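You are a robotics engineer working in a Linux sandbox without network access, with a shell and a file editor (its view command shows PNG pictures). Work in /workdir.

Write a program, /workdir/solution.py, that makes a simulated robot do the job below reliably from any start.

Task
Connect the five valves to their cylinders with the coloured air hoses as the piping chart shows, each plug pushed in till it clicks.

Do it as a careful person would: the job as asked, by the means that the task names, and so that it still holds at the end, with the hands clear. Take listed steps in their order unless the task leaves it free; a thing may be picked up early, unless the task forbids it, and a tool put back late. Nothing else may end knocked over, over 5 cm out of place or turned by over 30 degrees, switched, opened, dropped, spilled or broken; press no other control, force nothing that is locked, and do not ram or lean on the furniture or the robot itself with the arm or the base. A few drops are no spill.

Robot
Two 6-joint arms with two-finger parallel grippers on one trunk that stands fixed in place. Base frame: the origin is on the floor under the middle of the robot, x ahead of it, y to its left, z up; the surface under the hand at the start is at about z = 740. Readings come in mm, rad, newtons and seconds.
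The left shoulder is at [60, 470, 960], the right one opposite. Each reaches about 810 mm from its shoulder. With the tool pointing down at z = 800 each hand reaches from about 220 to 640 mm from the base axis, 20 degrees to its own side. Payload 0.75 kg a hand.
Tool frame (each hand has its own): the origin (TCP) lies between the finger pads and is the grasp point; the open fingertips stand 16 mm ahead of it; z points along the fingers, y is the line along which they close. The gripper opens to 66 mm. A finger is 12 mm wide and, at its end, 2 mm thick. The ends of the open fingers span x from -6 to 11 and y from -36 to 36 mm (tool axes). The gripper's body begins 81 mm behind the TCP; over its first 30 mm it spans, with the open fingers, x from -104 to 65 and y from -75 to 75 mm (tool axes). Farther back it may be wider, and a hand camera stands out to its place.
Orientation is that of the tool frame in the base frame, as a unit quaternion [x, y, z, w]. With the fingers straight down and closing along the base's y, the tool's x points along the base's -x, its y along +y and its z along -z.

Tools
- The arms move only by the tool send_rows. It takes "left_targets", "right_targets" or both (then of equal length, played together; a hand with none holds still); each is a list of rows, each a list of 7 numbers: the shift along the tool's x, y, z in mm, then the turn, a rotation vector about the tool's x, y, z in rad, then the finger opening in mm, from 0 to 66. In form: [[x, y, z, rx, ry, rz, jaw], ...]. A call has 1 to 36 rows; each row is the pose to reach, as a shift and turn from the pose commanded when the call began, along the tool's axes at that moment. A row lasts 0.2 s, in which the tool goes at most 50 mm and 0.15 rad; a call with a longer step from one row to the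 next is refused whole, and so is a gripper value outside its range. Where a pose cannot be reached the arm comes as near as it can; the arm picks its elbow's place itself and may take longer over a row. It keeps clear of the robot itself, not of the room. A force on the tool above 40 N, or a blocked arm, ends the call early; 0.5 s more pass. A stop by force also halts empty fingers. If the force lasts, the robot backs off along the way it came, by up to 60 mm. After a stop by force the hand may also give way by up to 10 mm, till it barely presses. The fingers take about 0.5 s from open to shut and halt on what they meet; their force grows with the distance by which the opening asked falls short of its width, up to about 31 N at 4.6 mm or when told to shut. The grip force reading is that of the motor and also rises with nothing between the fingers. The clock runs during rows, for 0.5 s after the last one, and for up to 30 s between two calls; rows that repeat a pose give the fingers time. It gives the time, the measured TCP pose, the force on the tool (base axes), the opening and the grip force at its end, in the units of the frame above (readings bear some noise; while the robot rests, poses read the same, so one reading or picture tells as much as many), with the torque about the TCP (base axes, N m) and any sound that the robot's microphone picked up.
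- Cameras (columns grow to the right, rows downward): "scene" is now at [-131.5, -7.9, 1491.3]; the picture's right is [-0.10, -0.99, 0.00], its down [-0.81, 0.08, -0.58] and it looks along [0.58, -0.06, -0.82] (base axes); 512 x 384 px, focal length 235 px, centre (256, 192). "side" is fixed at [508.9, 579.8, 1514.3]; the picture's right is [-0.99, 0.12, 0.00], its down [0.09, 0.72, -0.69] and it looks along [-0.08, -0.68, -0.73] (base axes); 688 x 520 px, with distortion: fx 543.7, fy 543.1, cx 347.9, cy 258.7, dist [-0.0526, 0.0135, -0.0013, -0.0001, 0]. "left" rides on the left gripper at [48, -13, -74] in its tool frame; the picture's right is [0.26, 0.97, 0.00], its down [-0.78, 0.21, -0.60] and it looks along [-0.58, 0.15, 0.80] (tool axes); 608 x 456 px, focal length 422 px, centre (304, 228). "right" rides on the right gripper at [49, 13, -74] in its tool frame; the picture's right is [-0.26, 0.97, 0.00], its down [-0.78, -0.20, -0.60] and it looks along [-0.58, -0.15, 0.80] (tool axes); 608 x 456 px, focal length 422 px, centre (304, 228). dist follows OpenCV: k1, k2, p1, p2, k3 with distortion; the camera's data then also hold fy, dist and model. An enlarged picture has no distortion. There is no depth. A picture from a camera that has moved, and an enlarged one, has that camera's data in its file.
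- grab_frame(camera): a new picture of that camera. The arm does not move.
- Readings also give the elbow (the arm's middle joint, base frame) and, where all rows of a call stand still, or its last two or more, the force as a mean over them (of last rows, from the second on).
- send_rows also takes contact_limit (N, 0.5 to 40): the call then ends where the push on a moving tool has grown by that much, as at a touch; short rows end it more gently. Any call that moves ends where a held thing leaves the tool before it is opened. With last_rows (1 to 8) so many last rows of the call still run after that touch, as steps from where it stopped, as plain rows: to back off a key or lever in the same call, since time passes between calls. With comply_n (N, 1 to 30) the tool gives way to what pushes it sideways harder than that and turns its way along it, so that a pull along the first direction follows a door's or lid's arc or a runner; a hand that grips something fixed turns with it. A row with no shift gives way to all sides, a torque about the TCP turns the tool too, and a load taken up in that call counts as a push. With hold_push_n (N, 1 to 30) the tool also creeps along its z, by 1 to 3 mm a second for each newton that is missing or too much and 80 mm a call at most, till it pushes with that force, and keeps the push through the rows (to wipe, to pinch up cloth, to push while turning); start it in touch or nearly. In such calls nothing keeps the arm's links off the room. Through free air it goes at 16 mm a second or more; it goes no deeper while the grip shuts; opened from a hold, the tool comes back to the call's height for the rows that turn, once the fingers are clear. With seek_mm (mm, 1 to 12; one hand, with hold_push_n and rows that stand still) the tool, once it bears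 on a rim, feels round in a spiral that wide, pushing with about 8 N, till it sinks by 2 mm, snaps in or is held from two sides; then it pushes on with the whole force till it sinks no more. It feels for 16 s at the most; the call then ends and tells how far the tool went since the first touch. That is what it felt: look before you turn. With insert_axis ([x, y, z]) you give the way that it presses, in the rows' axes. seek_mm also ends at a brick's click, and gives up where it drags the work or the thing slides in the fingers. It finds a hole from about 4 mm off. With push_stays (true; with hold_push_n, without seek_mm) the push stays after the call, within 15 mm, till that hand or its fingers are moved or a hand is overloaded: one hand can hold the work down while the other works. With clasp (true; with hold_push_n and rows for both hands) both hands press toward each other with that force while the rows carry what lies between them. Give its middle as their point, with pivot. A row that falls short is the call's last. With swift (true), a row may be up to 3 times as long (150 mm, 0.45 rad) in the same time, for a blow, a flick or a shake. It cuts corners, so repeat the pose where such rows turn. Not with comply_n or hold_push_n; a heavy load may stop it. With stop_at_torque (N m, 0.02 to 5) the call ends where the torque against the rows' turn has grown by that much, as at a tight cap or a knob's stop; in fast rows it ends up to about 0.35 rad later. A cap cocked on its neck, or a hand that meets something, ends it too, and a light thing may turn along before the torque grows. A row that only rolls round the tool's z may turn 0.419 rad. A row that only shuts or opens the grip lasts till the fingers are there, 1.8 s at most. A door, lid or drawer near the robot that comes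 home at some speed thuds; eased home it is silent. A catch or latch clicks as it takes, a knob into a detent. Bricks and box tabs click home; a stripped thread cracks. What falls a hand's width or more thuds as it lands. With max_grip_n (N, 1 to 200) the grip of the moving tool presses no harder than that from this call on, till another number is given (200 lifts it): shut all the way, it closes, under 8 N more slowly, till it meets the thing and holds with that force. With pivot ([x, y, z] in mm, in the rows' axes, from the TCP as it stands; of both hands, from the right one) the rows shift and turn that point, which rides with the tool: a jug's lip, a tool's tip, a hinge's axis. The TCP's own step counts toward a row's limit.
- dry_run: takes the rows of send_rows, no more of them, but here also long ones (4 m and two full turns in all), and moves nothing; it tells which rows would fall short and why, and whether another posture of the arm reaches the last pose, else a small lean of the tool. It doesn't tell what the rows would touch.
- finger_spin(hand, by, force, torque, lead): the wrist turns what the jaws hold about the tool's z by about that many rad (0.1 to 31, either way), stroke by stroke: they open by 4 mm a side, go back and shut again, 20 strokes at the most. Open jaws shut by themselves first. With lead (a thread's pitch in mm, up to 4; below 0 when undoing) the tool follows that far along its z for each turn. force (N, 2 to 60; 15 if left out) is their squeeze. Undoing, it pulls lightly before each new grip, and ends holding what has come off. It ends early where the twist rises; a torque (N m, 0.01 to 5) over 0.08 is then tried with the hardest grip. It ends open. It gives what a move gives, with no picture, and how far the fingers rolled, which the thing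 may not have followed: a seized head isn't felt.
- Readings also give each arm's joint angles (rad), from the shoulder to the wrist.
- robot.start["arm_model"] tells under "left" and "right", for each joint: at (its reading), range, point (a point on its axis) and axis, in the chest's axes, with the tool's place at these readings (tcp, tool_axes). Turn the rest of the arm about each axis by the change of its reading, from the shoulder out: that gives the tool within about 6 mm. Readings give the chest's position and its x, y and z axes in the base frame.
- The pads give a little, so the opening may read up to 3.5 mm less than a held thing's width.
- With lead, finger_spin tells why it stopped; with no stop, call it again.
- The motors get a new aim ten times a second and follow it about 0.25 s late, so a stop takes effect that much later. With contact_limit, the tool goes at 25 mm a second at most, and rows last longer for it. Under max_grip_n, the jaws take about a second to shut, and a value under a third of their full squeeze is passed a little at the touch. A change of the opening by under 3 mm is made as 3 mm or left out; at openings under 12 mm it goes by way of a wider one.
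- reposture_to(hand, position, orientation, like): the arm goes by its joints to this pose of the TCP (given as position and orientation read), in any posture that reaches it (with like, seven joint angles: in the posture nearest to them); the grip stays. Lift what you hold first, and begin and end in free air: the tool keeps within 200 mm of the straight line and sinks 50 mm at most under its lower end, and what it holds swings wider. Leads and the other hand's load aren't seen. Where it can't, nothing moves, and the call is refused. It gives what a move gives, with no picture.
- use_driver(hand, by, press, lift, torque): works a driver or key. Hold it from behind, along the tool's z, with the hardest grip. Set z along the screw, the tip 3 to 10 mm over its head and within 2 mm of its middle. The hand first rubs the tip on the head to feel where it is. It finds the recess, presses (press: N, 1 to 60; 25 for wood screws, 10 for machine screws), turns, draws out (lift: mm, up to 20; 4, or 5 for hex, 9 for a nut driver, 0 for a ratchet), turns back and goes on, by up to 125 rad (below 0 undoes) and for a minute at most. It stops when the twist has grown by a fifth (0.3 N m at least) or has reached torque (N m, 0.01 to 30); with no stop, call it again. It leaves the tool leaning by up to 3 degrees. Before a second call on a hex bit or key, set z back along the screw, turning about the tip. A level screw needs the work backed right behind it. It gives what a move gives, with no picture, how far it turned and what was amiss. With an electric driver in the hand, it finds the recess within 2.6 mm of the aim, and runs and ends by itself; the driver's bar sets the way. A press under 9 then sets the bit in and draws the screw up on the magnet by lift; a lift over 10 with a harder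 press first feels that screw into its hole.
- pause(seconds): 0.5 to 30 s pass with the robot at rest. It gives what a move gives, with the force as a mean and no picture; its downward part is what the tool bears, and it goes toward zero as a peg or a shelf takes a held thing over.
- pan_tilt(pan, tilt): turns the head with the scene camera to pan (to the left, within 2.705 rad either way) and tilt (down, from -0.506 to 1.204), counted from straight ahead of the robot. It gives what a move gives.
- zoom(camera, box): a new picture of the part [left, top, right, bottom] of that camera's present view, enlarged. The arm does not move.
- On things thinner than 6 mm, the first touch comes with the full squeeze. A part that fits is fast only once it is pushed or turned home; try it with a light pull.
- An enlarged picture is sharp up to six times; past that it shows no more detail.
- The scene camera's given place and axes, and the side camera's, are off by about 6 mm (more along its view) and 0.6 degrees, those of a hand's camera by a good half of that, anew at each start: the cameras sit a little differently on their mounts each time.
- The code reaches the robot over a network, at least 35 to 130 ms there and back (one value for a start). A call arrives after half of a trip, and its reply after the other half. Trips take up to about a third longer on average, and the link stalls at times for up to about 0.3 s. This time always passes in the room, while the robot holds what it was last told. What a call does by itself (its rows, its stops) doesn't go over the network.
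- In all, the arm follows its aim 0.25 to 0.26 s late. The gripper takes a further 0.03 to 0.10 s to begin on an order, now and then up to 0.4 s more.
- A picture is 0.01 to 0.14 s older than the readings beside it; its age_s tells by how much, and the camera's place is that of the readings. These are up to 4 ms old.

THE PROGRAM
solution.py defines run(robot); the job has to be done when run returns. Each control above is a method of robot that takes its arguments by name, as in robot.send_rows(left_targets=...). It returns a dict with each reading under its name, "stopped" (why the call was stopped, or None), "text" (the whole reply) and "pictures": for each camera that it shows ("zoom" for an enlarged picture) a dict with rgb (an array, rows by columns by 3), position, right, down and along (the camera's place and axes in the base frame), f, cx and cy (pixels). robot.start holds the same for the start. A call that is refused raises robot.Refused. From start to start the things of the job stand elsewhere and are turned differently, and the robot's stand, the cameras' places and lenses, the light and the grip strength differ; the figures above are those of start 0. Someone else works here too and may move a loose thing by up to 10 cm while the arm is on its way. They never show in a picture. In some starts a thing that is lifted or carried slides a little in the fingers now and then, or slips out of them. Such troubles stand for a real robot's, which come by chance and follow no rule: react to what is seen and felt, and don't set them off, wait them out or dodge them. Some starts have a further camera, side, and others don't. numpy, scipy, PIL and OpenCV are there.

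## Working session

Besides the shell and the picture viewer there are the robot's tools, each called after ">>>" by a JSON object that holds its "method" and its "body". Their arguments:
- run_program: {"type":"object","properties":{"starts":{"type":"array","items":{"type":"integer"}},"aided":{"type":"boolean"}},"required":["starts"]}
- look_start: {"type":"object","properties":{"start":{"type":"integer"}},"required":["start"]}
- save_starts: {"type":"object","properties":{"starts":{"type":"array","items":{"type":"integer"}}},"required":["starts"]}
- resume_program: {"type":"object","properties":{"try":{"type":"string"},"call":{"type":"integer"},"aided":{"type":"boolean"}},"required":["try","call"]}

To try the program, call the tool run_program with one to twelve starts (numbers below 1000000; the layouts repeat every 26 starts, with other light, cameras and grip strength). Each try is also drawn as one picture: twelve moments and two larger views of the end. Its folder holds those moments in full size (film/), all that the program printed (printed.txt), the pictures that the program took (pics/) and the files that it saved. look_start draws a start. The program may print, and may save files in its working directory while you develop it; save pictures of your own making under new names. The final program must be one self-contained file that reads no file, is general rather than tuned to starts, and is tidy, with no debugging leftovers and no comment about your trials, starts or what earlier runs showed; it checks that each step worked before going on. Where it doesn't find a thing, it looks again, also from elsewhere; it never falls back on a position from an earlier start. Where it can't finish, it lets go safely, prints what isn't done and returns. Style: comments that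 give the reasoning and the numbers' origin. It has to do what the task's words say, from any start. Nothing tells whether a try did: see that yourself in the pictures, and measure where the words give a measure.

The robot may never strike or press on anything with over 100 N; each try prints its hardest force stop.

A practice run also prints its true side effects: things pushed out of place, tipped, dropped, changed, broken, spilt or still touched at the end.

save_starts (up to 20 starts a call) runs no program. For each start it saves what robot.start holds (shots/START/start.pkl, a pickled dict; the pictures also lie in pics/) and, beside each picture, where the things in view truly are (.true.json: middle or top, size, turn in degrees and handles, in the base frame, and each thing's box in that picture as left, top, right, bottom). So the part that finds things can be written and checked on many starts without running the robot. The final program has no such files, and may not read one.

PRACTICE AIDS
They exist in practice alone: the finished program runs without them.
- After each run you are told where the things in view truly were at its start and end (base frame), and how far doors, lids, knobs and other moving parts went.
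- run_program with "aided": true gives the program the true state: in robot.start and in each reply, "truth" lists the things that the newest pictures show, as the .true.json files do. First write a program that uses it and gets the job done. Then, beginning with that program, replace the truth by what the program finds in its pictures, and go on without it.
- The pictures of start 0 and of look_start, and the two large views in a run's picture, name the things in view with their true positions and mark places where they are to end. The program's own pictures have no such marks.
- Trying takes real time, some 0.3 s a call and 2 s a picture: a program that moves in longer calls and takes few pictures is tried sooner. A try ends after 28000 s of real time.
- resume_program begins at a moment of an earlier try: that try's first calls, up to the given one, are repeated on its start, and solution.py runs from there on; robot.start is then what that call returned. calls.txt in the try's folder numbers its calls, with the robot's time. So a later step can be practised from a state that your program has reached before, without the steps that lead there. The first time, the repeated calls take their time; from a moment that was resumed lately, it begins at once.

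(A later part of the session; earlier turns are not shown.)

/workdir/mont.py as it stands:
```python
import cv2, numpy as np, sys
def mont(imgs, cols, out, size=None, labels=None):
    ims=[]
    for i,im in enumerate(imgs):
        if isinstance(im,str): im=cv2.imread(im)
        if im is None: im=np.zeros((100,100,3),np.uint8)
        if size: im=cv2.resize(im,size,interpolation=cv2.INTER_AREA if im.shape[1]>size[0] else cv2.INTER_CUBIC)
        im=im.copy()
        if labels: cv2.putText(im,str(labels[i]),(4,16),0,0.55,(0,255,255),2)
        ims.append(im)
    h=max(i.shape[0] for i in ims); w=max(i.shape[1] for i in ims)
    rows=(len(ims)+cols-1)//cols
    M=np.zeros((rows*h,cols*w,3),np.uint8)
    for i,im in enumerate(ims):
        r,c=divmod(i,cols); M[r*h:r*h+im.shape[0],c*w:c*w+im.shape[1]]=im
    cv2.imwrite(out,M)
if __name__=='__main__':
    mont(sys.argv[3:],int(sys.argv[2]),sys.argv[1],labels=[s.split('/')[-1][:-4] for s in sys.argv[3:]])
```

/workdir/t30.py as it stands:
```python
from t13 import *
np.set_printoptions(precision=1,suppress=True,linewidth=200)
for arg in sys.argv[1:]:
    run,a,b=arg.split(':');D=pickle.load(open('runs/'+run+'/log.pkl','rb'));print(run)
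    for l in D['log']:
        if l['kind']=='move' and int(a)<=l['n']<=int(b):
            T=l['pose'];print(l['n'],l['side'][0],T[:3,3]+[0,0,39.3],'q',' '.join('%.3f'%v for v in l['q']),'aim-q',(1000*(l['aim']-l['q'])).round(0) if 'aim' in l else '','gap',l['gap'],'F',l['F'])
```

```bash
cd /workdir && for s in 135 142 152 161; do echo == $s; grep -B4 -A3 STOPPED runs/037_start$s/dev.txt | cut -c1-135; done; echo; awk -F'[][ ]' '$2>=376 && $2<=406' runs/037_start158/dev.txt | cut -c1-200; python3 t30.py 037_start158:380:404
```

```text
== 135
[88 157s]      tip [ 7.3  0.2 -2.5] dir 1.0 0.3 f 11.0 F [-14.9  -3.4   0.8] lag [-57 -18 -27 -20   7  -6]
[89 158s]      tip [ 7.5  0.3 -2.5] dir 1.0 0.3 f 11.0 F [-17.9  -7.8   2.3] lag [-60 -16 -33 -18   6 -10]
[90 160s]      tip [ 8.1  0.1 -2.6] dir 1.0 0.3 f 14.0 F [-25.3 -10.3   4.5] lag [-73 -18 -35 -28   7  -9]
[91 161s]      tip [ 8.5  0.2 -2.7] dir 1.0 0.4 f 17.0 F [-33.7 -13.6   6.6] lag [-89 -20 -38 -36   6 -12]
[92 162s] STOPPED stopped in row 3 (right hand): the force on the tool passed its limit at 40 N (the readings are from after the stop);
[93 163s]      tip [ 8.2  0.2 -2.4] dir 0.8 0.6 f 20.0 F [-2.  -1.6  3. ] lag [  0 -19  -7  -3   1   0]
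[94 164s]      tip [ 7.9 -0.  -2.2] dir 0.9 0.6 f  F [13.  10.6 -6.3] lag [  8 -35  12 -14   7  19]
[95 165s]      tip [-5.8 -0.1 -6.4] dir 1.2 0.2 f  F [ 6.   6.7 -6.3] lag [ -2 -32  -9  -4   9  -2]
--
[183 272s]      tip [ 8.5 -0.2 -2.9] dir 0.8 -0.2 f 11.0 F [-20.6  -3.    2.8] lag [-15 -14 -29 -20   2  13]
[184 274s]      tip [ 8.8 -0.2 -3.1] dir 0.6 -0.4 f 11.0 F [-30.   -4.1  10. ] lag [-18 -11 -34 -29   0  15]
[185 275s]      tip [ 9.8 -0.4 -3.1] dir 0.1 -0.3 f 14.0 F [-29.7  -1.8  10.9] lag [-18 -13 -37 -31   9  -4]
[186 276s]      tip [10.  -0.4 -3. ] dir 0.4 -0.4 f 17.0 F [-33.1  -3.3  10.1] lag [-23 -14 -44 -40   9   3]
[187 277s] STOPPED stopped in row 3 (right hand): the force on the tool passed its limit at 40 N (the readings are from after the stop)
[188 278s]      tip [ 9.8 -0.6 -2.8] dir 0.2 -0.3 f 20.0 F [-3.7  0.5  4.5] lag [  0 -15  -6   1   2  -3]
[189 279s]      tip [ 9.5 -0.6 -2.1] dir 0.5 0.2 f  F [14.8  2.3 -7.3] lag [  5 -30   8  16   3 -10]
[190 280s]      tip [-4.1 -0.5 -5.8] dir 0.6 -0.6 f  F [ 6.6  2.2 -6.5] lag [ -1 -26  -5 -12   9  10]
== 142
[750 1055s]      tip [ 7.9  0.2 -1.2] dir -0.0 0.1 f 8.0 F [-20.3  -8.    8.5] lag [-31  -8 -25 -16   4   3]
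[751 1056s]      tip [ 8.9 -0.3 -1.3] dir -0.2 0.1 f 11.0 F [-24.6  -7.9   8.9] lag [-39 -10 -30 -11   9 -11]
[752 1057s]      tip [ 9.  -0.6 -1.3] dir -0.1 0.1 f 14.0 F [-30.7  -9.2  10.6] lag [-50 -10 -36 -18  12  -7]
[753 1058s]      tip [ 9.6 -0.4 -1.4] dir 0.0 0.2 f 17.0 F [-32.9  -9.1  10.4] lag [-60 -13 -40 -18  15 -11]
[754 1060s] STOPPED stopped in row 3 (right hand): the force on the tool passed its limit at 40 N (the readings are from after the stop
[755 1061s]      tip [ 9.1  0.5 -1.6] dir -0.1 0.3 f 20.0 F [-0.4  0.9  1.5] lag [  0 -15  -6   3   2   0]
[756 1062s]      tip [ 8.8  0.6 -1.4] dir 0.0 0.3 f  F [10.5  6.6 -7.2] lag [  9 -28  11 -10  11  19]
[757 1063s]      tip [-4.4 -2.  -4.3] dir -0.1 -0.2 f  F [ 5.5  5.1 -6.7] lag [  1 -25  -7 -11   5   6]
== 152
[806 1144s]      tip [ 7.8 -0.4 -3. ] dir 0.3 -0.4 f 8.0 F [-23.3  -2.9  11.2] lag [-14 -11 -22  -5  16   2]
[807 1145s]      tip [ 7.9 -0.3 -3.2] dir 0.3 -0.5 f 11.0 F [-30.1  -4.9  10.2] lag [-19 -12 -27 -13  21   5]
[808 1146s]      tip [ 8.  -0.4 -3.2] dir 0.2 -0.5 f 14.0 F [-30.2  -3.1  11.1] lag [-23 -14 -32 -17  25   3]
[809 1148s]      tip [ 8.2 -0.3 -3.2] dir 0.2 -0.5 f 17.0 F [-35.5  -3.4  11.7] lag [-27 -17 -37 -20  29   0]
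[810 1149s] STOPPED stopped in row 3 (right hand): the force on the tool passed its limit at 40 N (the readings are from after the stop
[811 1150s]      tip [ 8.  -0.4 -3.1] dir 0.2 -0.4 f 20.0 F [-5.4  0.   4.5] lag [  0 -12  -4   1   3  -3]
[812 1152s]      tip [ 7.7 -0.3 -2.8] dir 0.1 -0.4 f  F [ 9.9  2.2 -5.8] lag [  6 -25  13  -8  12  12]
[813 1153s]      tip [-6.  -1.2 -5. ] dir -0.0 -0.6 f  F [ 5.   1.7 -6. ] lag [ -2 -23  -9  -2  -1  -7]
== 161
[384 602s]      tip [ 4.  -0.1 -6. ] dir -0.2 0.4 f 5.0 F [-17.6  15.6   4.4] lag [-38 -18 -25 -19  -5  -6]
[385 603s]      tip [ 4.8 -0.1 -5.8] dir -0.3 0.6 f 8.0 F [-13.3   2.8   1.6] lag [-59 -20 -28 -27  -6 -10]
[386 605s]      tip [ 5.3  0.1 -5.9] dir -0.4 0.8 f 11.0 F [-20.9   8.4   2.5] lag [-80 -21 -34 -37  -7 -13]
[387 606s]      tip [ 5.5  0.5 -6.3] dir -0.4 0.9 f 14.0 F [-31.2  17.5   3.7] lag [-101  -24  -35  -50  -11  -12]
[388 607s] STOPPED stopped in row 3 (left hand): the force on the tool passed its limit at 40 N (the readings are from after the stop);
[389 609s]      tip [ 4.9 -0.4 -5.6] dir -0.4 1.4 f 17.0 F [-2.1  0.6  1.7] lag [  0 -23  -8  -5  -1   0]
[390 610s]      tip [ 3.1 -0.1 -5.9] dir -0.7 1.8 f  F [  8.8 -12.   -2.3] lag [  5 -36  -5   3   7  -2]
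[391 611s]      tip [ -8.9   2.6 -14. ] dir -0.4 1.2 f  F [  9.1 -13.   -6.5] lag [  2 -46  -1 -13  -8   3]

[376 581s] TAKE right yellow VALVE C [ -63.6 -271.2  -31.3] yaw -73 pitch 0.0 lean 40 roll 0   crowd 0.34 cost 226
[378 589s]     search share 0.56 x [-3.9  2.  -0. ] [ 0.9 -0.5 -1.5]
[378 589s]  spot [ -62.8 -266.9  -31.3] yaw -74 pitch 0.5 moved [ 0.8  4.3 -0. ]
[380 591s]     search share 0.67 x [-0.2 -0.2  0.2] [0.5 0.3 0.4]
[380 591s]  spot [ -63.1 -266.8  -31.2] yaw -74 pitch 0.2 moved [-0.3  0.1  0.2]
[382 592s]     search share 0.68 x [ 4.7 -0.1  0.2] [0.6 1.  0.5]
[382 592s]  spot [ -61.9 -271.4  -30.9] yaw -73 pitch -0.8 moved [ 1.2 -4.5  0.2]
[384 594s]     search share 0.66 x [ 4.8 -1.3  0.2] [ 0.5  0.  -1.3]
[384 594s]  spot [ -61.8 -276.3  -30.8] yaw -75 pitch -0.8 moved [ 0.1 -4.9  0.1]
[396 608s] PRINT Setback with the yellow hose: something is in the way of a finger
[401 615s] STOPPED stopped in row 4 (right hand): the force on the tool passed its limit at 42 N (the readings are from after the stop); the commanded pose is now the measured one
[402 616s] PRINT x: reposture
[406 619s] TAKE right yellow VALVE C [-120.9   59.4  -31.3] yaw 87 pitch 0.0 lean 15 roll 0  BARE crowd 0.00 cost 160
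037_start158
381 r [ -70.2 -240.4   41.4] q 0.718 0.830 1.405 -0.691 1.340 2.330 aim-q [-13. -31.   7.   4.  -7.  -6.] gap 27.6 F [5.3, 10.3, 0.0]
383 r [ -69.2 -244.3   41.4] q 0.705 0.810 1.434 -0.684 1.304 2.309 aim-q [-12. -27.   3.  -1.   1.   3.] gap 27.6 F [5.7, 11.7, 2.4]
385 r [ -65.1 -248.    36.2] q 0.696 0.814 1.447 -0.702 1.271 2.313 aim-q [-24.   0.   9.  -6.   2.  10.] gap 27.6 F [1.0, 12.5, 11.8]
386 r [ -66.3 -255.6   33.4] q 0.687 0.799 1.492 -0.721 1.234 2.316 aim-q [-13. -15.   1.  -2.  11.   4.] gap 28.3 F [5.2, 18.2, 9.0]
387 r [ -66.5 -262.    31.9] q 0.676 0.794 1.507 -0.724 1.225 2.318 aim-q [-12. -15.  -1.  -5.   8.   2.] gap 28.1 F [5.2, 17.2, 8.0]
388 r [ -66.2 -262.1   32. ] q 0.675 0.795 1.506 -0.724 1.225 2.316 aim-q [-11.  -9. -10.  -4.  11.   2.] gap 28.1 F [-4.7, 9.9, 11.0]
389 r [ -65.5 -261.7   31.7] q 0.675 0.797 1.503 -0.724 1.225 2.316 aim-q [-10.  -6. -16.  -3.  15.  -1.] gap 27.8 F [-5.2, 8.4, 10.3]
390 r [ -65.4 -261.8   31.7] q 0.675 0.798 1.501 -0.724 1.227 2.314 aim-q [-10. -13. -13.  -2.  16.  -2.] gap 27.8 F [-3.0, 9.0, 8.7]
391 r [ -63.2 -266.3   32. ] q 0.664 0.797 1.500 -0.724 1.227 2.314 aim-q [  1. -12. -12.  -2.  16.  -2.] gap 19.6 F [-1.5, 8.7, 8.0]
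392 r [ -63.  -266.1   31.5] q 0.664 0.802 1.495 -0.723 1.232 2.318 aim-q [ 13. -10. -17.   3.  19.  -1.] gap 19.6 F [-0.3, 8.0, 6.7]
393 r [ -63.6 -265.4   31. ] q 0.665 0.807 1.485 -0.716 1.243 2.323 aim-q [ 23.  -9. -17.   2.  16.  -1.] gap 19.6 F [-3.6, 5.0, 9.1]
394 r [ -63.8 -264.    30.4] q 0.667 0.814 1.475 -0.712 1.253 2.330 aim-q [ 30.  -9. -16.   3.  14.  -5.] gap 19.3 F [-3.6, 3.1, 8.9]
395 r [ -64.  -262.8   29.7] q 0.669 0.819 1.468 -0.710 1.258 2.332 aim-q [ 34. -10. -16.   4.  13.  -4.] gap 19.3 F [-3.1, 2.7, 9.8]
396 r [ -64.4 -262.7   29.6] q 0.670 0.820 1.467 -0.709 1.260 2.334 aim-q [ 34. -15. -14.   4.  14.  -9.] gap 19.3 F [0.0, 5.7, 7.7]
397 r [ -63.1 -263.5   29.2] q 0.668 0.820 1.469 -0.714 1.255 2.339 aim-q [  2. -20.  -7.   2.   7.  -5.] gap 19.3 F [2.8, 12.9, 7.0]
398 r [ -63.7 -265.    29. ] q 0.666 0.819 1.472 -0.712 1.255 2.339 aim-q [  5. -18. -10.  -0.   7.  -5.] gap 27.6 F [3.8, 13.6, 6.9]
399 r [ -70.1 -292.3   60.9] q 0.620 0.722 1.538 -0.689 1.302 2.304 aim-q [ 60. -50. -15.  -3.  17.  -4.] gap 26.9 F [10.4, 8.0, -7.7]
400 r [ -68.5 -294.2   62.6] q 0.616 0.719 1.538 -0.693 1.302 2.304 aim-q [  6. -26. -12.   1.   5.  -3.] gap 58.7 F [12.2, 7.1, -6.8]
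402 r [-111.  -293.6  206.5] q 0.673 0.368 1.606 -0.641 1.552 2.204 aim-q [  9. -49.   9.  -4. -11.  10.] gap 59.8 F [7.2, 5.4, -2.8]
```

```bash
cd /workdir && python3 mont.py v/a.png 3 $(ls runs/037_start148/d*_survey.jpg | sed -n '1p;6,16p'); ./sum.sh runs/037_start148 | head -16 | cut -c1-150
```

```text
== runs/037_start148
33 L red A [-139 132] 94 l0 r0 cr 0.00 c176 LAY [-141 292] 94 
57 L red A [-144 292] 96 l40 r0 cr 0.00 c-13 PLUG far [-130 354] + OK
111 L red L1 [-216 388] 84 l40 r0 cr 0.00 c-188 PLUG x + !PULL -13 OK
176 R green E [-164 -209] -87 l40 r0 cr 0.00 c120 PLUG far [-150 -424] + OK
231 R green L4 [-169 -427] -75 l40 r0 cr 0.00 c-200 PLUG x x + OK
314 R black D [-14 -303] -41 l40 r12 cr 0.00 c79 !it lies awkwardly
326 R black D [-228 80] 123 l40 r0 cr 0.14 c88 PLUG far [-150 -382] + OK
381 R black LIFT [-170 -376] -73 l40 r0 cr 0.00 c-194 PLUG + OK
426 R yellow L2 [-78 -333] -85 l40 r0 cr 0.00 c207 PLUG far [-150 -175] x x + OK
531 R yellow C [-172 -174] -98 l40 r0 cr 1.00 c-70 !it is not where it was
543 R yellow C [-172 -72] -93 l0 r0 BARE cr 0.00 c-46 LAY [-193 47] -93 
565 L yellow C [-235 118] -163 l0 r0 back BARE cr 0.00 c-8 LAY [-168 46] -102 SWING <heard: thud, thud, thud>
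590 L yellow C [-241 54] -137 l15 r0 BARE cr 0.00 c20 !it lies awkwardly
600 L yellow C [-220 76] -138 l15 r0 BARE cr 0.00 c85 !it lies awkwardly
610 L yellow C [-197 95] -145 l0 r0 back BARE cr 0.00 c155 !the fingers shut to 0 mm
```

View /workdir/v/a.png

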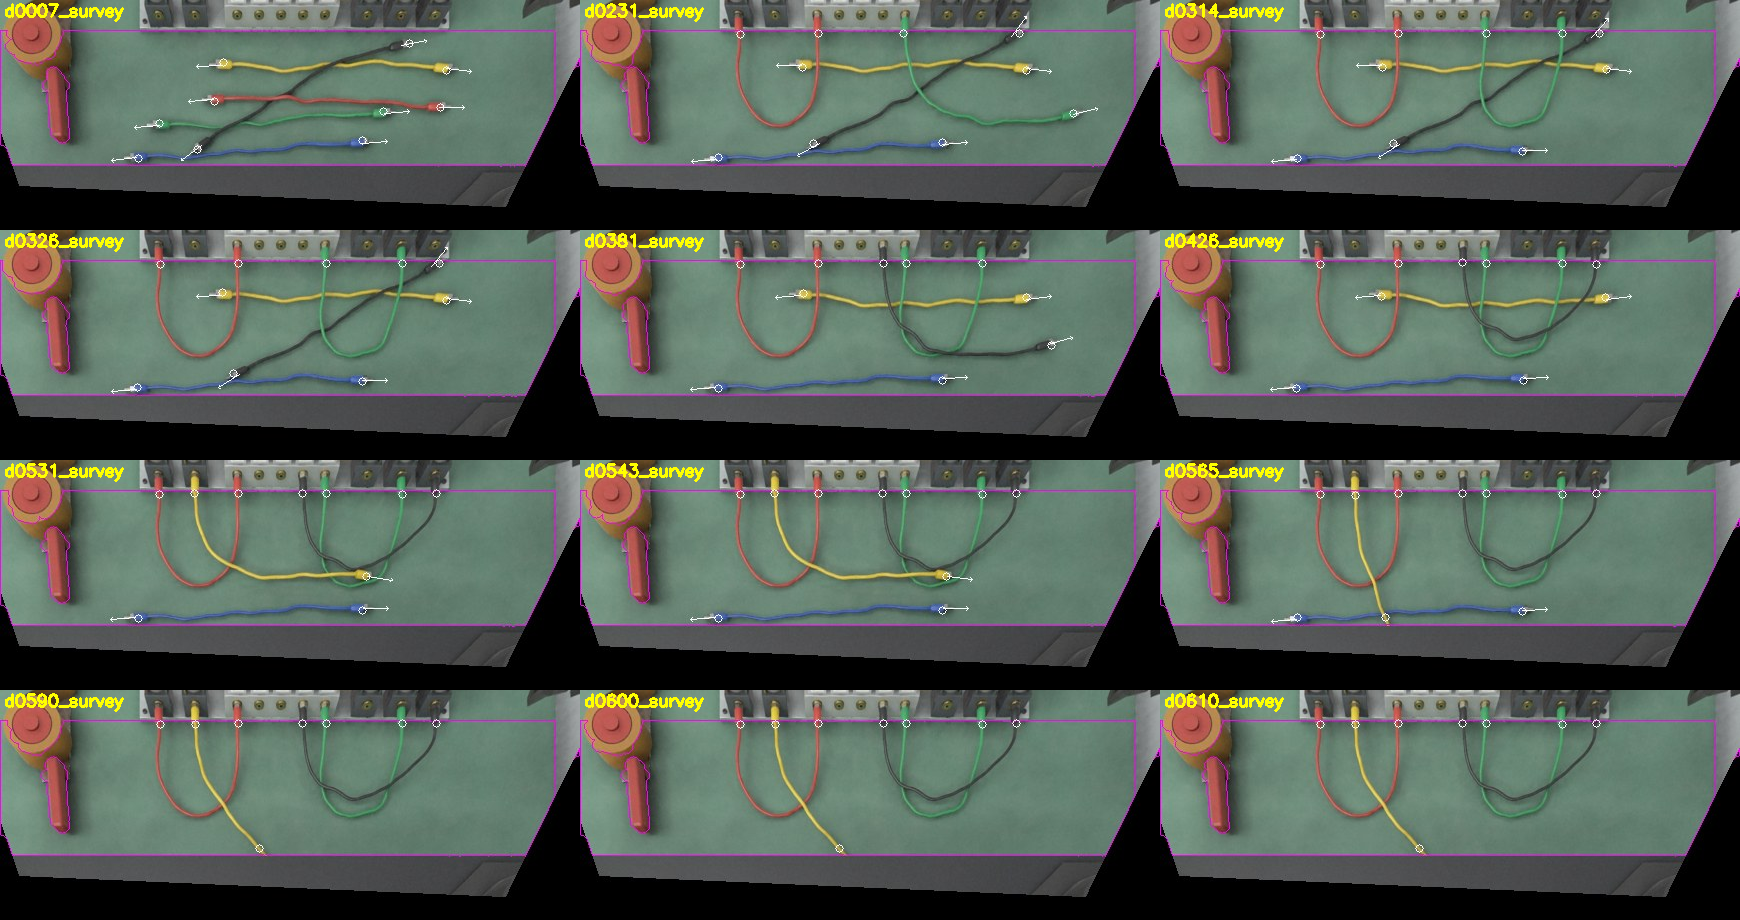

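```bash
cd /workdir && awk -F'[][ ]' '$2>=531 && $2<=590' runs/037_start148/dev.txt | cut -c1-160; python3 mont.py v/a.png 3 $(ls runs/037_start148/d05[3-9]*_spot.jpg); awk -F'[][ ]' '$2>=368 && $2<=386' runs/037_start161/dev.txt | cut -c1-150;  awk -F'[][ ]' '$2>=795 && $2<=807' runs/037_start152/dev.txt | cut -c1-150
```

```text
[531 778s] TAKE right yellow VALVE C [-172.8 -174.7  -31.3] yaw -98 pitch 0.0 lean 40 roll 0   crowd 1.00 cost -70
[533 786s]     search share 0.30 x [ 3.4 -4.8  4.3] [3.3 2.1 5.2]
[533 786s]  spot NONE
[535 788s]     search share 0.38 x [-0.9 -2.5 -1.2] [-21.2   2.1  -1.4]
[535 788s]  spot NONE
[535 788s] PRINT Setback with the yellow hose: it is not where it was
[543 800s] TAKE right yellow VALVE C [-172.5  -72.5  -31.3] yaw -93 pitch 0.0 lean 0 roll 0  BARE crowd 0.00 cost -46
[545 807s]  spot [-181.   -72.1  -25.2] yaw -103 pitch -0.0 moved [-8.5  0.4  6.1]
[547 809s]  spot [-181.   -72.1  -25. ] yaw -103 pitch 0.0 moved [0.  0.  0.2]
[554 817s]  took gap 3.4 held [1.4 0.  7. ] lean 0.4 skew 0.0
[554 817s] LAY [-193.    47.5  -31.3] yaw -93 pitch 0.0 
[555 820s]   carried [-192.7   44.3    1.7] err [ 0.4 -1.2  2.2] F [0.9 1.7 2.2]
[565 834s] TAKE left yellow VALVE C [-235.6  118.1  -31.3] yaw -163 pitch 0.0 lean 0 roll 0 back BARE crowd 0.00 cost -8
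[567 838s]  spot [-236.1  119.8  -16.2] yaw -165 pitch 0.0 moved [-0.5  1.7 15.1]
[569 840s]  spot [-236.1  119.8  -15.5] yaw -165 pitch 0.0 moved [ 0.  -0.   0.7]
[576 848s]  took gap 3.4 held [2.8 0.  5.1] lean 180.0 skew 0.0
[576 848s] LAY [-168.5   46.5  -31.3] yaw -102 pitch 0.0 SWING
[581 860s] heard: thud, thud, thud
[590 874s] TAKE left yellow VALVE C [-241.3   54.8  -31.3] yaw -137 pitch 0.0 lean 15 roll 0  BARE crowd 0.00 cost 20
[368 585s]   carried [-77.6  23.7 116.3] err [ 2.4 -0.4 -0.4] F [ 0.8 -0.9  3.4]
[369 589s]   carried [-86.6  85.9  -1.3] err [-2.1  1.8 -3.3] F [ 0.9 -1.1  2.5]
[370 589s]   align tip [-64.5   2.1  -1.5] dir 0.0 0.0 held [ 5.6  0.1 12.7] lean 39.1 skew -0.2 share 0.80 rack True fix [0.3 0.2 0.1] [ 0.1 -0.   0.
[371 590s]      tip [-47.3   0.2  -5. ] dir 0.1 -0.4 f  F [-5.4 10.4  2. ] lag [ -5 -20  -9  -5  -3   0]
[372 591s]      tip [-34.7   1.   -0.5] dir 0.2 -0.5 f  F [-7.2  9.9  1.8] lag [ -2 -14 -17  -3  -2  -2]
[373 592s]      tip [-25.6  -0.2  -1.5] dir 0.2 -0.6 f  F [-6.9  9.8  3.3] lag [ -2 -16 -16  -4   0   0]
[374 593s]      tip [-17.5   1.1  -1. ] dir 0.4 -0.6 f  F [-6.2 10.1  1.6] lag [ -1 -16 -19  -2   1  -3]
[375 593s]   align tip [-17.    0.8  -0.4] dir 0.5 -0.5 held [ 5.6  0.1 12.7] lean 39.1 skew -0.2 share 0.78 rack True fix [-0.2  0.6 -0.5] [0.2 0.1 0
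[376 594s]      tip [-12.5  -0.5  -0.5] dir 0.5 -0.5 f  F [-7.2 10.6  3.1] lag [ -2 -17 -19  -1   2  -4]
[377 595s]      tip [-7.  -0.7  0.2] dir 0.6 -0.5 f  F [-6.8 10.6  2.8] lag [ -2 -21  -9  -4  -4   2]
[378 595s]   align tip [-7.1 -0.8  0. ] dir 0.5 -0.7 held [ 5.6  0.1 12.6] lean 39.1 skew -0.2 share 0.84 rack True fix [-0.   0.5 -0.3] [0.2 0.  0.2]
[379 597s]      tip [-3.6 -0.5  0.8] dir 0.6 -0.7 f  F [-7.8 10.7  1.9] lag [ -2 -21  -6  -5  -6   4]
[380 598s]      tip [-2.4  0.7 -0.9] dir 0.7 -0.8 f  F [-7.1 10.6  2.6] lag [ -2 -19 -11  -5  -5   1]
[381 599s]      tip [ 0.9 -0.3  0.7] dir 0.6 -0.7 f  F [-7.8 10.6  3. ] lag [ -3 -17 -14  -3  -2  -1]
[381 599s]   touch [ 0.9 -0.3  0.7]
[382 600s]      tip [ 2.1 -0.8 -6.1] dir -0.4 0.2 f 2.0 F [  5.3 -11.1  -0.7] lag [-17 -35 -10  -4   2  -3]
[383 601s]      tip [ 3.5 -0.  -6. ] dir -0.4 0.4 f 5.0 F [-14.   10.    3.7] lag [-36 -19 -23 -19  -4   0]
[384 602s]      tip [ 4.  -0.1 -6. ] dir -0.2 0.4 f 5.0 F [-17.6  15.6   4.4] lag [-38 -18 -25 -19  -5  -6]
[385 603s]      tip [ 4.8 -0.1 -5.8] dir -0.3 0.6 f 8.0 F [-13.3   2.8   1.6] lag [-59 -20 -28 -27  -6 -10]
[386 605s]      tip [ 5.3  0.1 -5.9] dir -0.4 0.8 f 11.0 F [-20.9   8.4   2.5] lag [-80 -21 -34 -37  -7 -13]
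[795 1132s]      tip [-12.1   1.2  -0.1] dir 0.0 -0.3 f  F [-5.2 -2.1  2.2] lag [-6 -5 -5 -4  2  4]
[796 1134s]      tip [-7.6 -1.1 -0.6] dir -0.1 -0.4 f  F [-3.9 -0.8  3.8] lag [-2 -6 -6  0  4  2]
[797 1134s]   align tip [-7.6 -1.1 -0.7] dir -0.2 -0.6 held [ 8.  -0.3  7.1] lean 46.4 skew -0.4 share 0.55 rack True fix [-0.4  1.1  0.2] [ 0.  -0.2 
[798 1135s]      tip [-3.9  0.7  0.3] dir -0.0 -0.3 f  F [-4.8 -1.7  2.1] lag [-5 -7 -7  5 -2 -2]
[799 1136s]      tip [-1.7 -0.1  0.4] dir -0.1 -0.3 f  F [-4.1 -1.2  2.2] lag [-5 -6 -8  3 -4 -1]
[800 1137s]      tip [ 0.4  0.  -0.3] dir -0.0 -0.5 f  F [-5.8 -2.   3.3] lag [ -5  -5 -10   4  -1  -1]
[800 1137s]   touch [ 0.4  0.  -0.3]
[801 1138s]      tip [ 2.  -0.6 -2.1] dir -0.1 -0.4 f 2.0 F [-4.7 -2.   4. ] lag [ -6 -11  -7  -8   6   7]
[802 1139s]      tip [ 3.5 -0.6 -2.3] dir 0.1 -0.2 f 2.0 F [-10.2  -1.6   8.1] lag [-7 -7 -9 -4  5  6]
[803 1140s]      tip [ 4.1 -0.3 -2.4] dir -0.0 -0.2 f 2.0 F [-14.3  -3.8   8.9] lag [-10  -7 -12  -5   2   3]
[804 1142s]      tip [ 6.8 -0.3 -2.3] dir 0.1 -0.0 f 5.0 F [-11.1  -1.6   6.6] lag [ -8 -12 -12   5   7  -5]
[805 1143s]      tip [ 7.2 -0.4 -2.6] dir 0.1 -0.1 f 5.0 F [-21.   -3.1  10.5] lag [-11  -9 -20   6   4 -11]
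[806 1144s]      tip [ 7.8 -0.4 -3. ] dir 0.3 -0.4 f 8.0 F [-23.3  -2.9  11.2] lag [-14 -11 -22  -5  16   2]
[807 1145s]      tip [ 7.9 -0.3 -3.2] dir 0.3 -0.5 f 11.0 F [-30.1  -4.9  10.2] lag [-19 -12 -27 -13  21   5]
```

View /workdir/v/a.png

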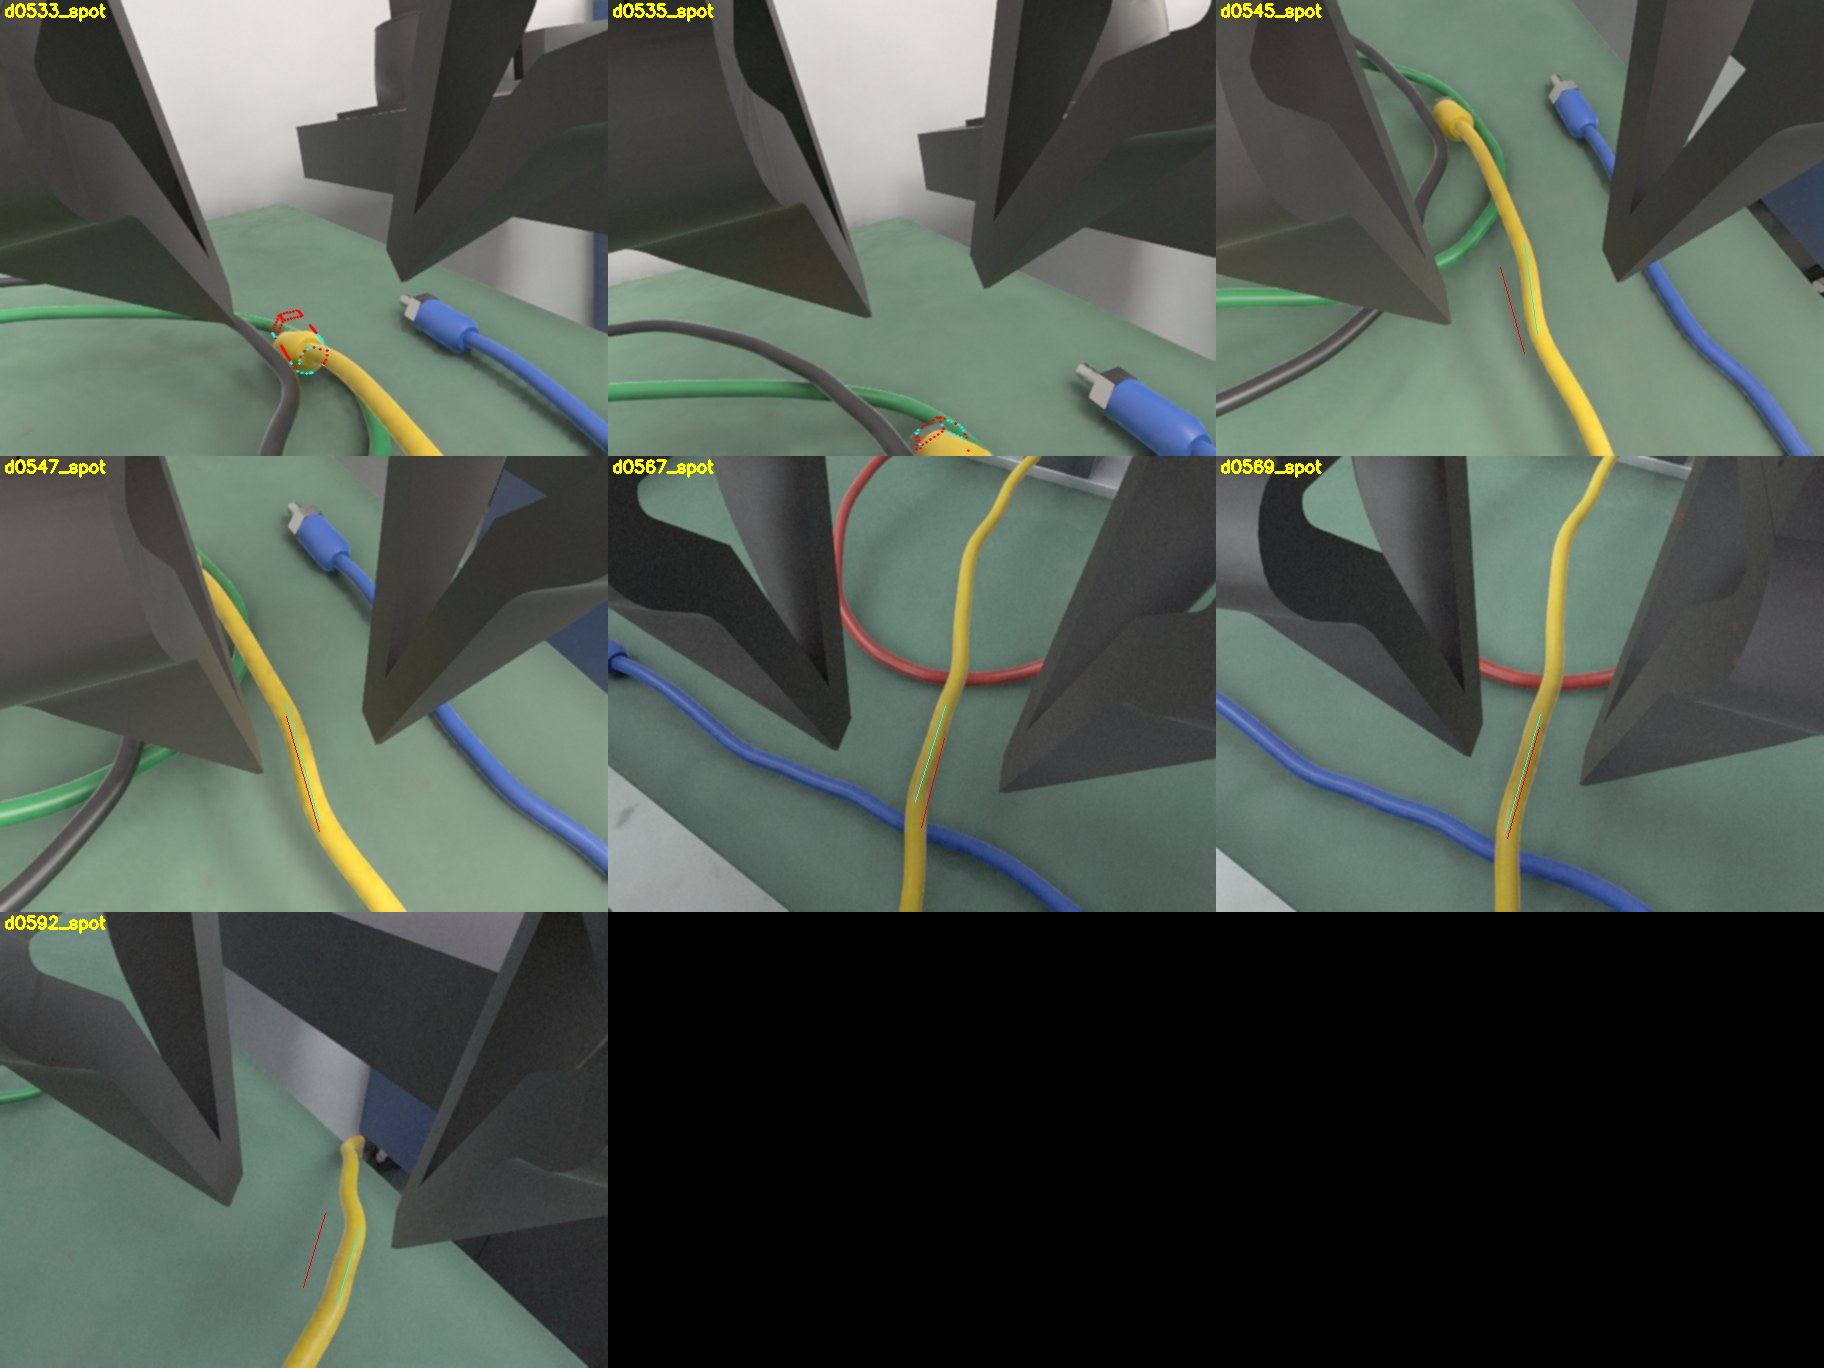

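```bash
cd /workdir && grep -h "PRINT Setback" runs/0{28,30,32,34,35,36,37}_start*/dev.txt | sed 's/.*hose: //' | cut -c1-40 | sort | uniq -c | sort -rn; ls -d runs/0{28,30,32,34,35,36,37}_start* | wc -l; grep -B6 "not where it was" runs/0{28,30,32,34,35,36,37}_start*/dev.txt | grep "TAKE\|PIN" | cut -c6-150; for r in runs/0{28,30,32,34,35,36,37}_start*; do n=$(grep -c "BARE" $r/dev.txt); [ $n -gt 0 ] && echo -n "${r#runs/}:$n "; done
```

```text
     15 something is in the way of a finger
     12 staged slip
      9 it lies awkwardly
      8 the port is out of reach with this grip
      8 it is not where it was
      5 the fingers shut to 0 mm
      1 the plug sits badly in the fingers
      1 the plug does not show in the fingers
      1 the fingers shut to 17 mm
      1 the fingers shut to 1 mm
      1 stopped in row 2 (left hand): the force 
      1 stopped in row 11 (right hand): the forc
      1 no clear way
      1 [786 1149s] PRINT Setback with the blue 
      1 [773 1128s] PRINT Setback with the blue 
      1 [760 1107s] PRINT Setback with the blue 
      1 [745 1085s] PRINT Setback with the blue 
      1 [744 1149s] PRINT Setback with the black
      1 [732 1065s] PRINT Setback with the blue 
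      1 [727 1128s] PRINT Setback with the black
      1 [68 128s] PRINT Setback with the yellow 
      1 [672 1033s] PRINT Setback with the black
      1 [628 965s] PRINT Setback with the black 
      1 [583 896s] PRINT Setback with the black 
      1 [577 926s] PRINT Setback with the blue h
      1 [57 104s] PRINT Setback with the yellow 
      1 [564 886s] PRINT Setback with the blue h
      1 [504 850s] PRINT Setback with the green 
      1 [50 86s] PRINT Setback with the yellow h
      1 [499 750s] PRINT Setback with the blue h
      1 [493 823s] PRINT Setback with the green 
      1 [482 796s] PRINT Setback with the green 
      1 [481 727s] PRINT Setback with the blue h
      1 [479 751s] PRINT Setback with the green 
      1 [473 723s] PRINT Setback with the yellow
      1 [471 771s] PRINT Setback with the green 
      1 [469 668s] PRINT Setback with the blue h
      1 [467 686s] PRINT Setback with the yellow
      1 [464 753s] PRINT Setback with the yellow
      1 [462 694s] PRINT Setback with the black 
      1 [460 752s] PRINT Setback with the yellow
      1 [46 82s] PRINT Setback with the yellow h
      1 [454 690s] PRINT Setback with the black 
      1 [451 687s] PRINT Setback with the yellow
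      1 [450 736s] PRINT Setback with the yellow
      1 [45 76s] PRINT Setback with the green ho
      1 [438 666s] PRINT Setback with the black 
      1 [437 685s] PRINT Setback with the yellow
      1 [434 658s] PRINT Setback with the black 
      1 [423 640s] PRINT Setback with the yellow
      1 [414 629s] PRINT Setback with the black 
      1 [406 638s] PRINT Setback with the black 
      1 [394 653s] PRINT Setback with the red ho
      1 [389 613s] PRINT Setback with the black 
      1 [370 583s] PRINT Setback with the black 
      1 [35 61s] PRINT Setback with the yellow h
      1 [35 60s] PRINT Setback with the yellow h
      1 [345 551s] PRINT Setback with the blue h
      1 [339 534s] PRINT Setback with the green 
      1 [323 516s] PRINT Setback with the blue h
      1 [315 516s] PRINT Setback with the black 
      1 [297 492s] PRINT Setback with the black 
      1 [275 459s] PRINT Setback with the black 
      1 [265 417s] PRINT Setback with the red ho
      1 [231 361s] PRINT Setback with the green 
      1 [229 388s] PRINT Setback with the black 
      1 [208 332s] PRINT Setback with the yellow
      1 [163 270s] PRINT Setback with the black 
      1 [139 235s] PRINT Setback with the black 
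84
032_start57/dev.txt-[467 753s] TAKE right green VALVE E [-130.4 -228.1  -31.3] yaw -76 pitch 0.0 lean 40 roll 0   crowd 1.00 cost 262
032_start57/dev.txt-[478 781s] TAKE right green VALVE E [-130.4 -228.1  -31.3] yaw -76 pitch 0.0 lean 20 roll 0   crowd 1.00 cost 145
032_start57/dev.txt-[489 806s] TAKE right green VALVE E [-129.9 -228.7  -31.3] yaw -75 pitch 0.0 lean 40 roll 0   crowd 1.00 cost 225
032_start57/dev.txt-[500 834s] TAKE right green VALVE E [-130.4 -228.1  -31.3] yaw -76 pitch 0.0 lean 40 roll -12   crowd 1.00 cost 284
034_start109/dev.txt-[469 694s] TAKE right green VALVE E [-131.5 -226.6  -31.3] yaw -72 pitch 0.0 lean 40 roll 0   crowd 1.00 cost 267
034_start109/dev.txt-[480 716s] TAKE right green VALVE E [-131.5 -226.6  -31.3] yaw -72 pitch 0.0 lean 20 roll 0   crowd 1.00 cost 153
034_start109/dev.txt-[491 738s] TAKE right green VALVE E [-131.5 -226.6  -31.3] yaw -72 pitch 0.0 lean 40 roll 0   crowd 1.00 cost 233
034_start109/dev.txt-[502 760s] TAKE right green VALVE E [-131.5 -226.6  -31.3] yaw -72 pitch 0.0 lean 40 roll -12   crowd 1.00 cost 289
034_start109/dev.txt-[754 1111s] TAKE right green VALVE E [ -54.2 -226.5  -31.3] yaw 58 pitch 0.0 lean 40 roll 0   crowd 0.00 cost 374
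034_start109/dev.txt-[765 1127s] TAKE right green VALVE E [ -54.2 -226.5  -31.3] yaw 57 pitch 0.0 lean 40 roll 0   crowd 0.00 cost 431
036_start164/dev.txt-[593 873s] TAKE left red VALVE A [-137.2   38.   -31.3] yaw 64 pitch 0.0 lean 0 roll 0  BARE crowd 1.00 cost 303
037_start148/dev.txt-[531 778s] TAKE right yellow VALVE C [-172.8 -174.7  -31.3] yaw -98 pitch 0.0 lean 40 roll 0   crowd 1.00 cost -70
028_start14:2 028_start22:1 028_start23:2 030_start29:1 030_start30:1 030_start31:2 030_start35:2 030_start38:3 030_start48:8 030_start49:4 030_start51:1 032_start55:1 032_start56:1 032_start57:1 032_start58:2 032_start60:1 032_start61:2 034_start104:1 034_start109:4 034_start112:1 034_start115:1 034_start122:1 035_start135:2 036_start160:1 036_start164:1 036_start167:1 036_start169:1 037_start148:13 037_start158:1 037_start161:1 037_start164:2 037_start166:1 
```

```bash
cd /workdir && awk -F'[][ ]' '$2>=590 && $2<=760' runs/037_start148/dev.txt | grep -v PRINT | cut -c1-125; python3 mont.py v/a.png 3 $(ls runs/037_start148/d06[0-6]*_spot.jpg | head -6)
```

```text
[590 874s] TAKE left yellow VALVE C [-241.3   54.8  -31.3] yaw -137 pitch 0.0 lean 15 roll 0  BARE crowd 0.00 cost 20
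[592 880s]  spot [-251.1   65.5  -31.3] yaw -142 pitch 0.0 moved [-9.8 10.8  0. ]
[600 891s] TAKE left yellow VALVE C [-220.2   76.1  -31.3] yaw -138 pitch 0.0 lean 15 roll 0  BARE crowd 0.00 cost 85
[602 898s]  spot [-226.8   85.4   -0.7] yaw -142 pitch 0.0 moved [-6.6  9.3 30.6]
[610 909s] TAKE left yellow VALVE C [-197.3   95.5  -31.3] yaw -145 pitch 0.0 lean 0 roll 0 back BARE crowd 0.00 cost 155
[612 915s]  spot [-206.4  108.8  -31.3] yaw -140 pitch 0.0 moved [-9.1 13.3  0. ]
[614 917s]  spot [-205.7  107.9  -22.2] yaw -141 pitch 0.0 moved [ 0.7 -0.9  9.1]
[616 918s]  spot [-205.   107.1  -29.2] yaw -146 pitch 0.0 moved [ 0.7 -0.8 -7. ]
[630 936s] TAKE left yellow VALVE C [-241.2   58.7  -31.3] yaw -138 pitch 0.0 lean 15 roll 0  BARE crowd 0.00 cost 251
[632 942s]  spot [-250.1   68.7  -31.3] yaw -142 pitch 0.0 moved [-8.9 10.   0. ]
[640 954s] TAKE left yellow VALVE C [-219.9   79.8  -31.3] yaw -138 pitch 0.0 lean 15 roll 0  BARE crowd 0.00 cost 316
[642 960s]  spot [-226.2   89.    -0.7] yaw -143 pitch 0.0 moved [-6.3  9.2 30.6]
[650 972s] TAKE left yellow VALVE C [-196.5   98.6  -31.3] yaw -147 pitch 0.0 lean 0 roll 0 back BARE crowd 0.00 cost 386
[652 977s]  spot [-206.3  113.7  -31.3] yaw -146 pitch 0.0 moved [-9.8 15.1  0. ]
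[654 978s]  spot [-203.   108.9  -31.3] yaw -143 pitch 0.0 moved [ 3.3 -4.9  0. ]
[669 997s] TAKE left yellow VALVE C [-241.1   60.5  -31.3] yaw -138 pitch 0.0 lean 15 roll 0  BARE crowd 0.00 cost 482
[671 1003s]  spot [-249.5   70.   -31.3] yaw -143 pitch 0.0 moved [-8.4  9.4  0. ]
[679 1015s] TAKE left yellow VALVE C [-219.    82.5  -31.3] yaw -140 pitch 0.0 lean 0 roll 0 back BARE crowd 0.00 cost 553
[681 1020s]  spot [-228.6   94.4  -31.3] yaw -128 pitch -0.0 moved [-9.7 11.9  0. ]
[683 1022s]  spot [-228.3   94.1  -31.3] yaw -125 pitch -0.0 moved [ 0.4 -0.3  0. ]
[697 1040s] TAKE left yellow VALVE C [-200.9  104.2  -31.3] yaw -150 pitch 0.0 lean 0 roll 0 back BARE crowd 0.00 cost 616
[699 1045s]  spot [-208.4  117.2  -31.3] yaw -147 pitch 0.0 moved [-7.5 13.1  0. ]
[701 1046s]  spot [-206.5  114.3  -31.3] yaw -146 pitch 0.0 moved [ 1.9 -2.9  0. ]
[715 1064s] TAKE left yellow VALVE C [-200.7  104.2  -31.3] yaw -151 pitch 0.0 lean 0 roll 0 back BARE crowd 0.00 cost 746
[717 1068s]  spot [-207.5  116.5  -31.3] yaw -149 pitch 0.0 moved [-6.8 12.3  0. ]
[719 1070s]  spot [-205.5  113.1  -31.3] yaw -147 pitch 0.0 moved [ 2.1 -3.4  0. ]
[721 1071s]  spot [-207.1  115.5  -31.3] yaw -147 pitch 0.0 moved [-1.6  2.5  0. ]
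[736 1090s] TAKE left yellow VALVE C [-221.4  105.4  -31.3] yaw -154 pitch 0.0 lean 0 roll 0 back BARE crowd 0.00 cost 866
[738 1095s]  spot [-223.8  110.9   -5. ] yaw -151 pitch 0.0 moved [-2.4  5.5 26.3]
[740 1096s]  spot [-223.6  110.4   -4.3] yaw -151 pitch 0.0 moved [ 0.2 -0.4  0.7]
[747 1104s]  took gap 3.8 held [4.6 0.  6.2] lean -179.8 skew 0.0
[747 1104s] LAY [-163.6   51.4  -31.3] yaw -102 pitch 0.0 SWING
```

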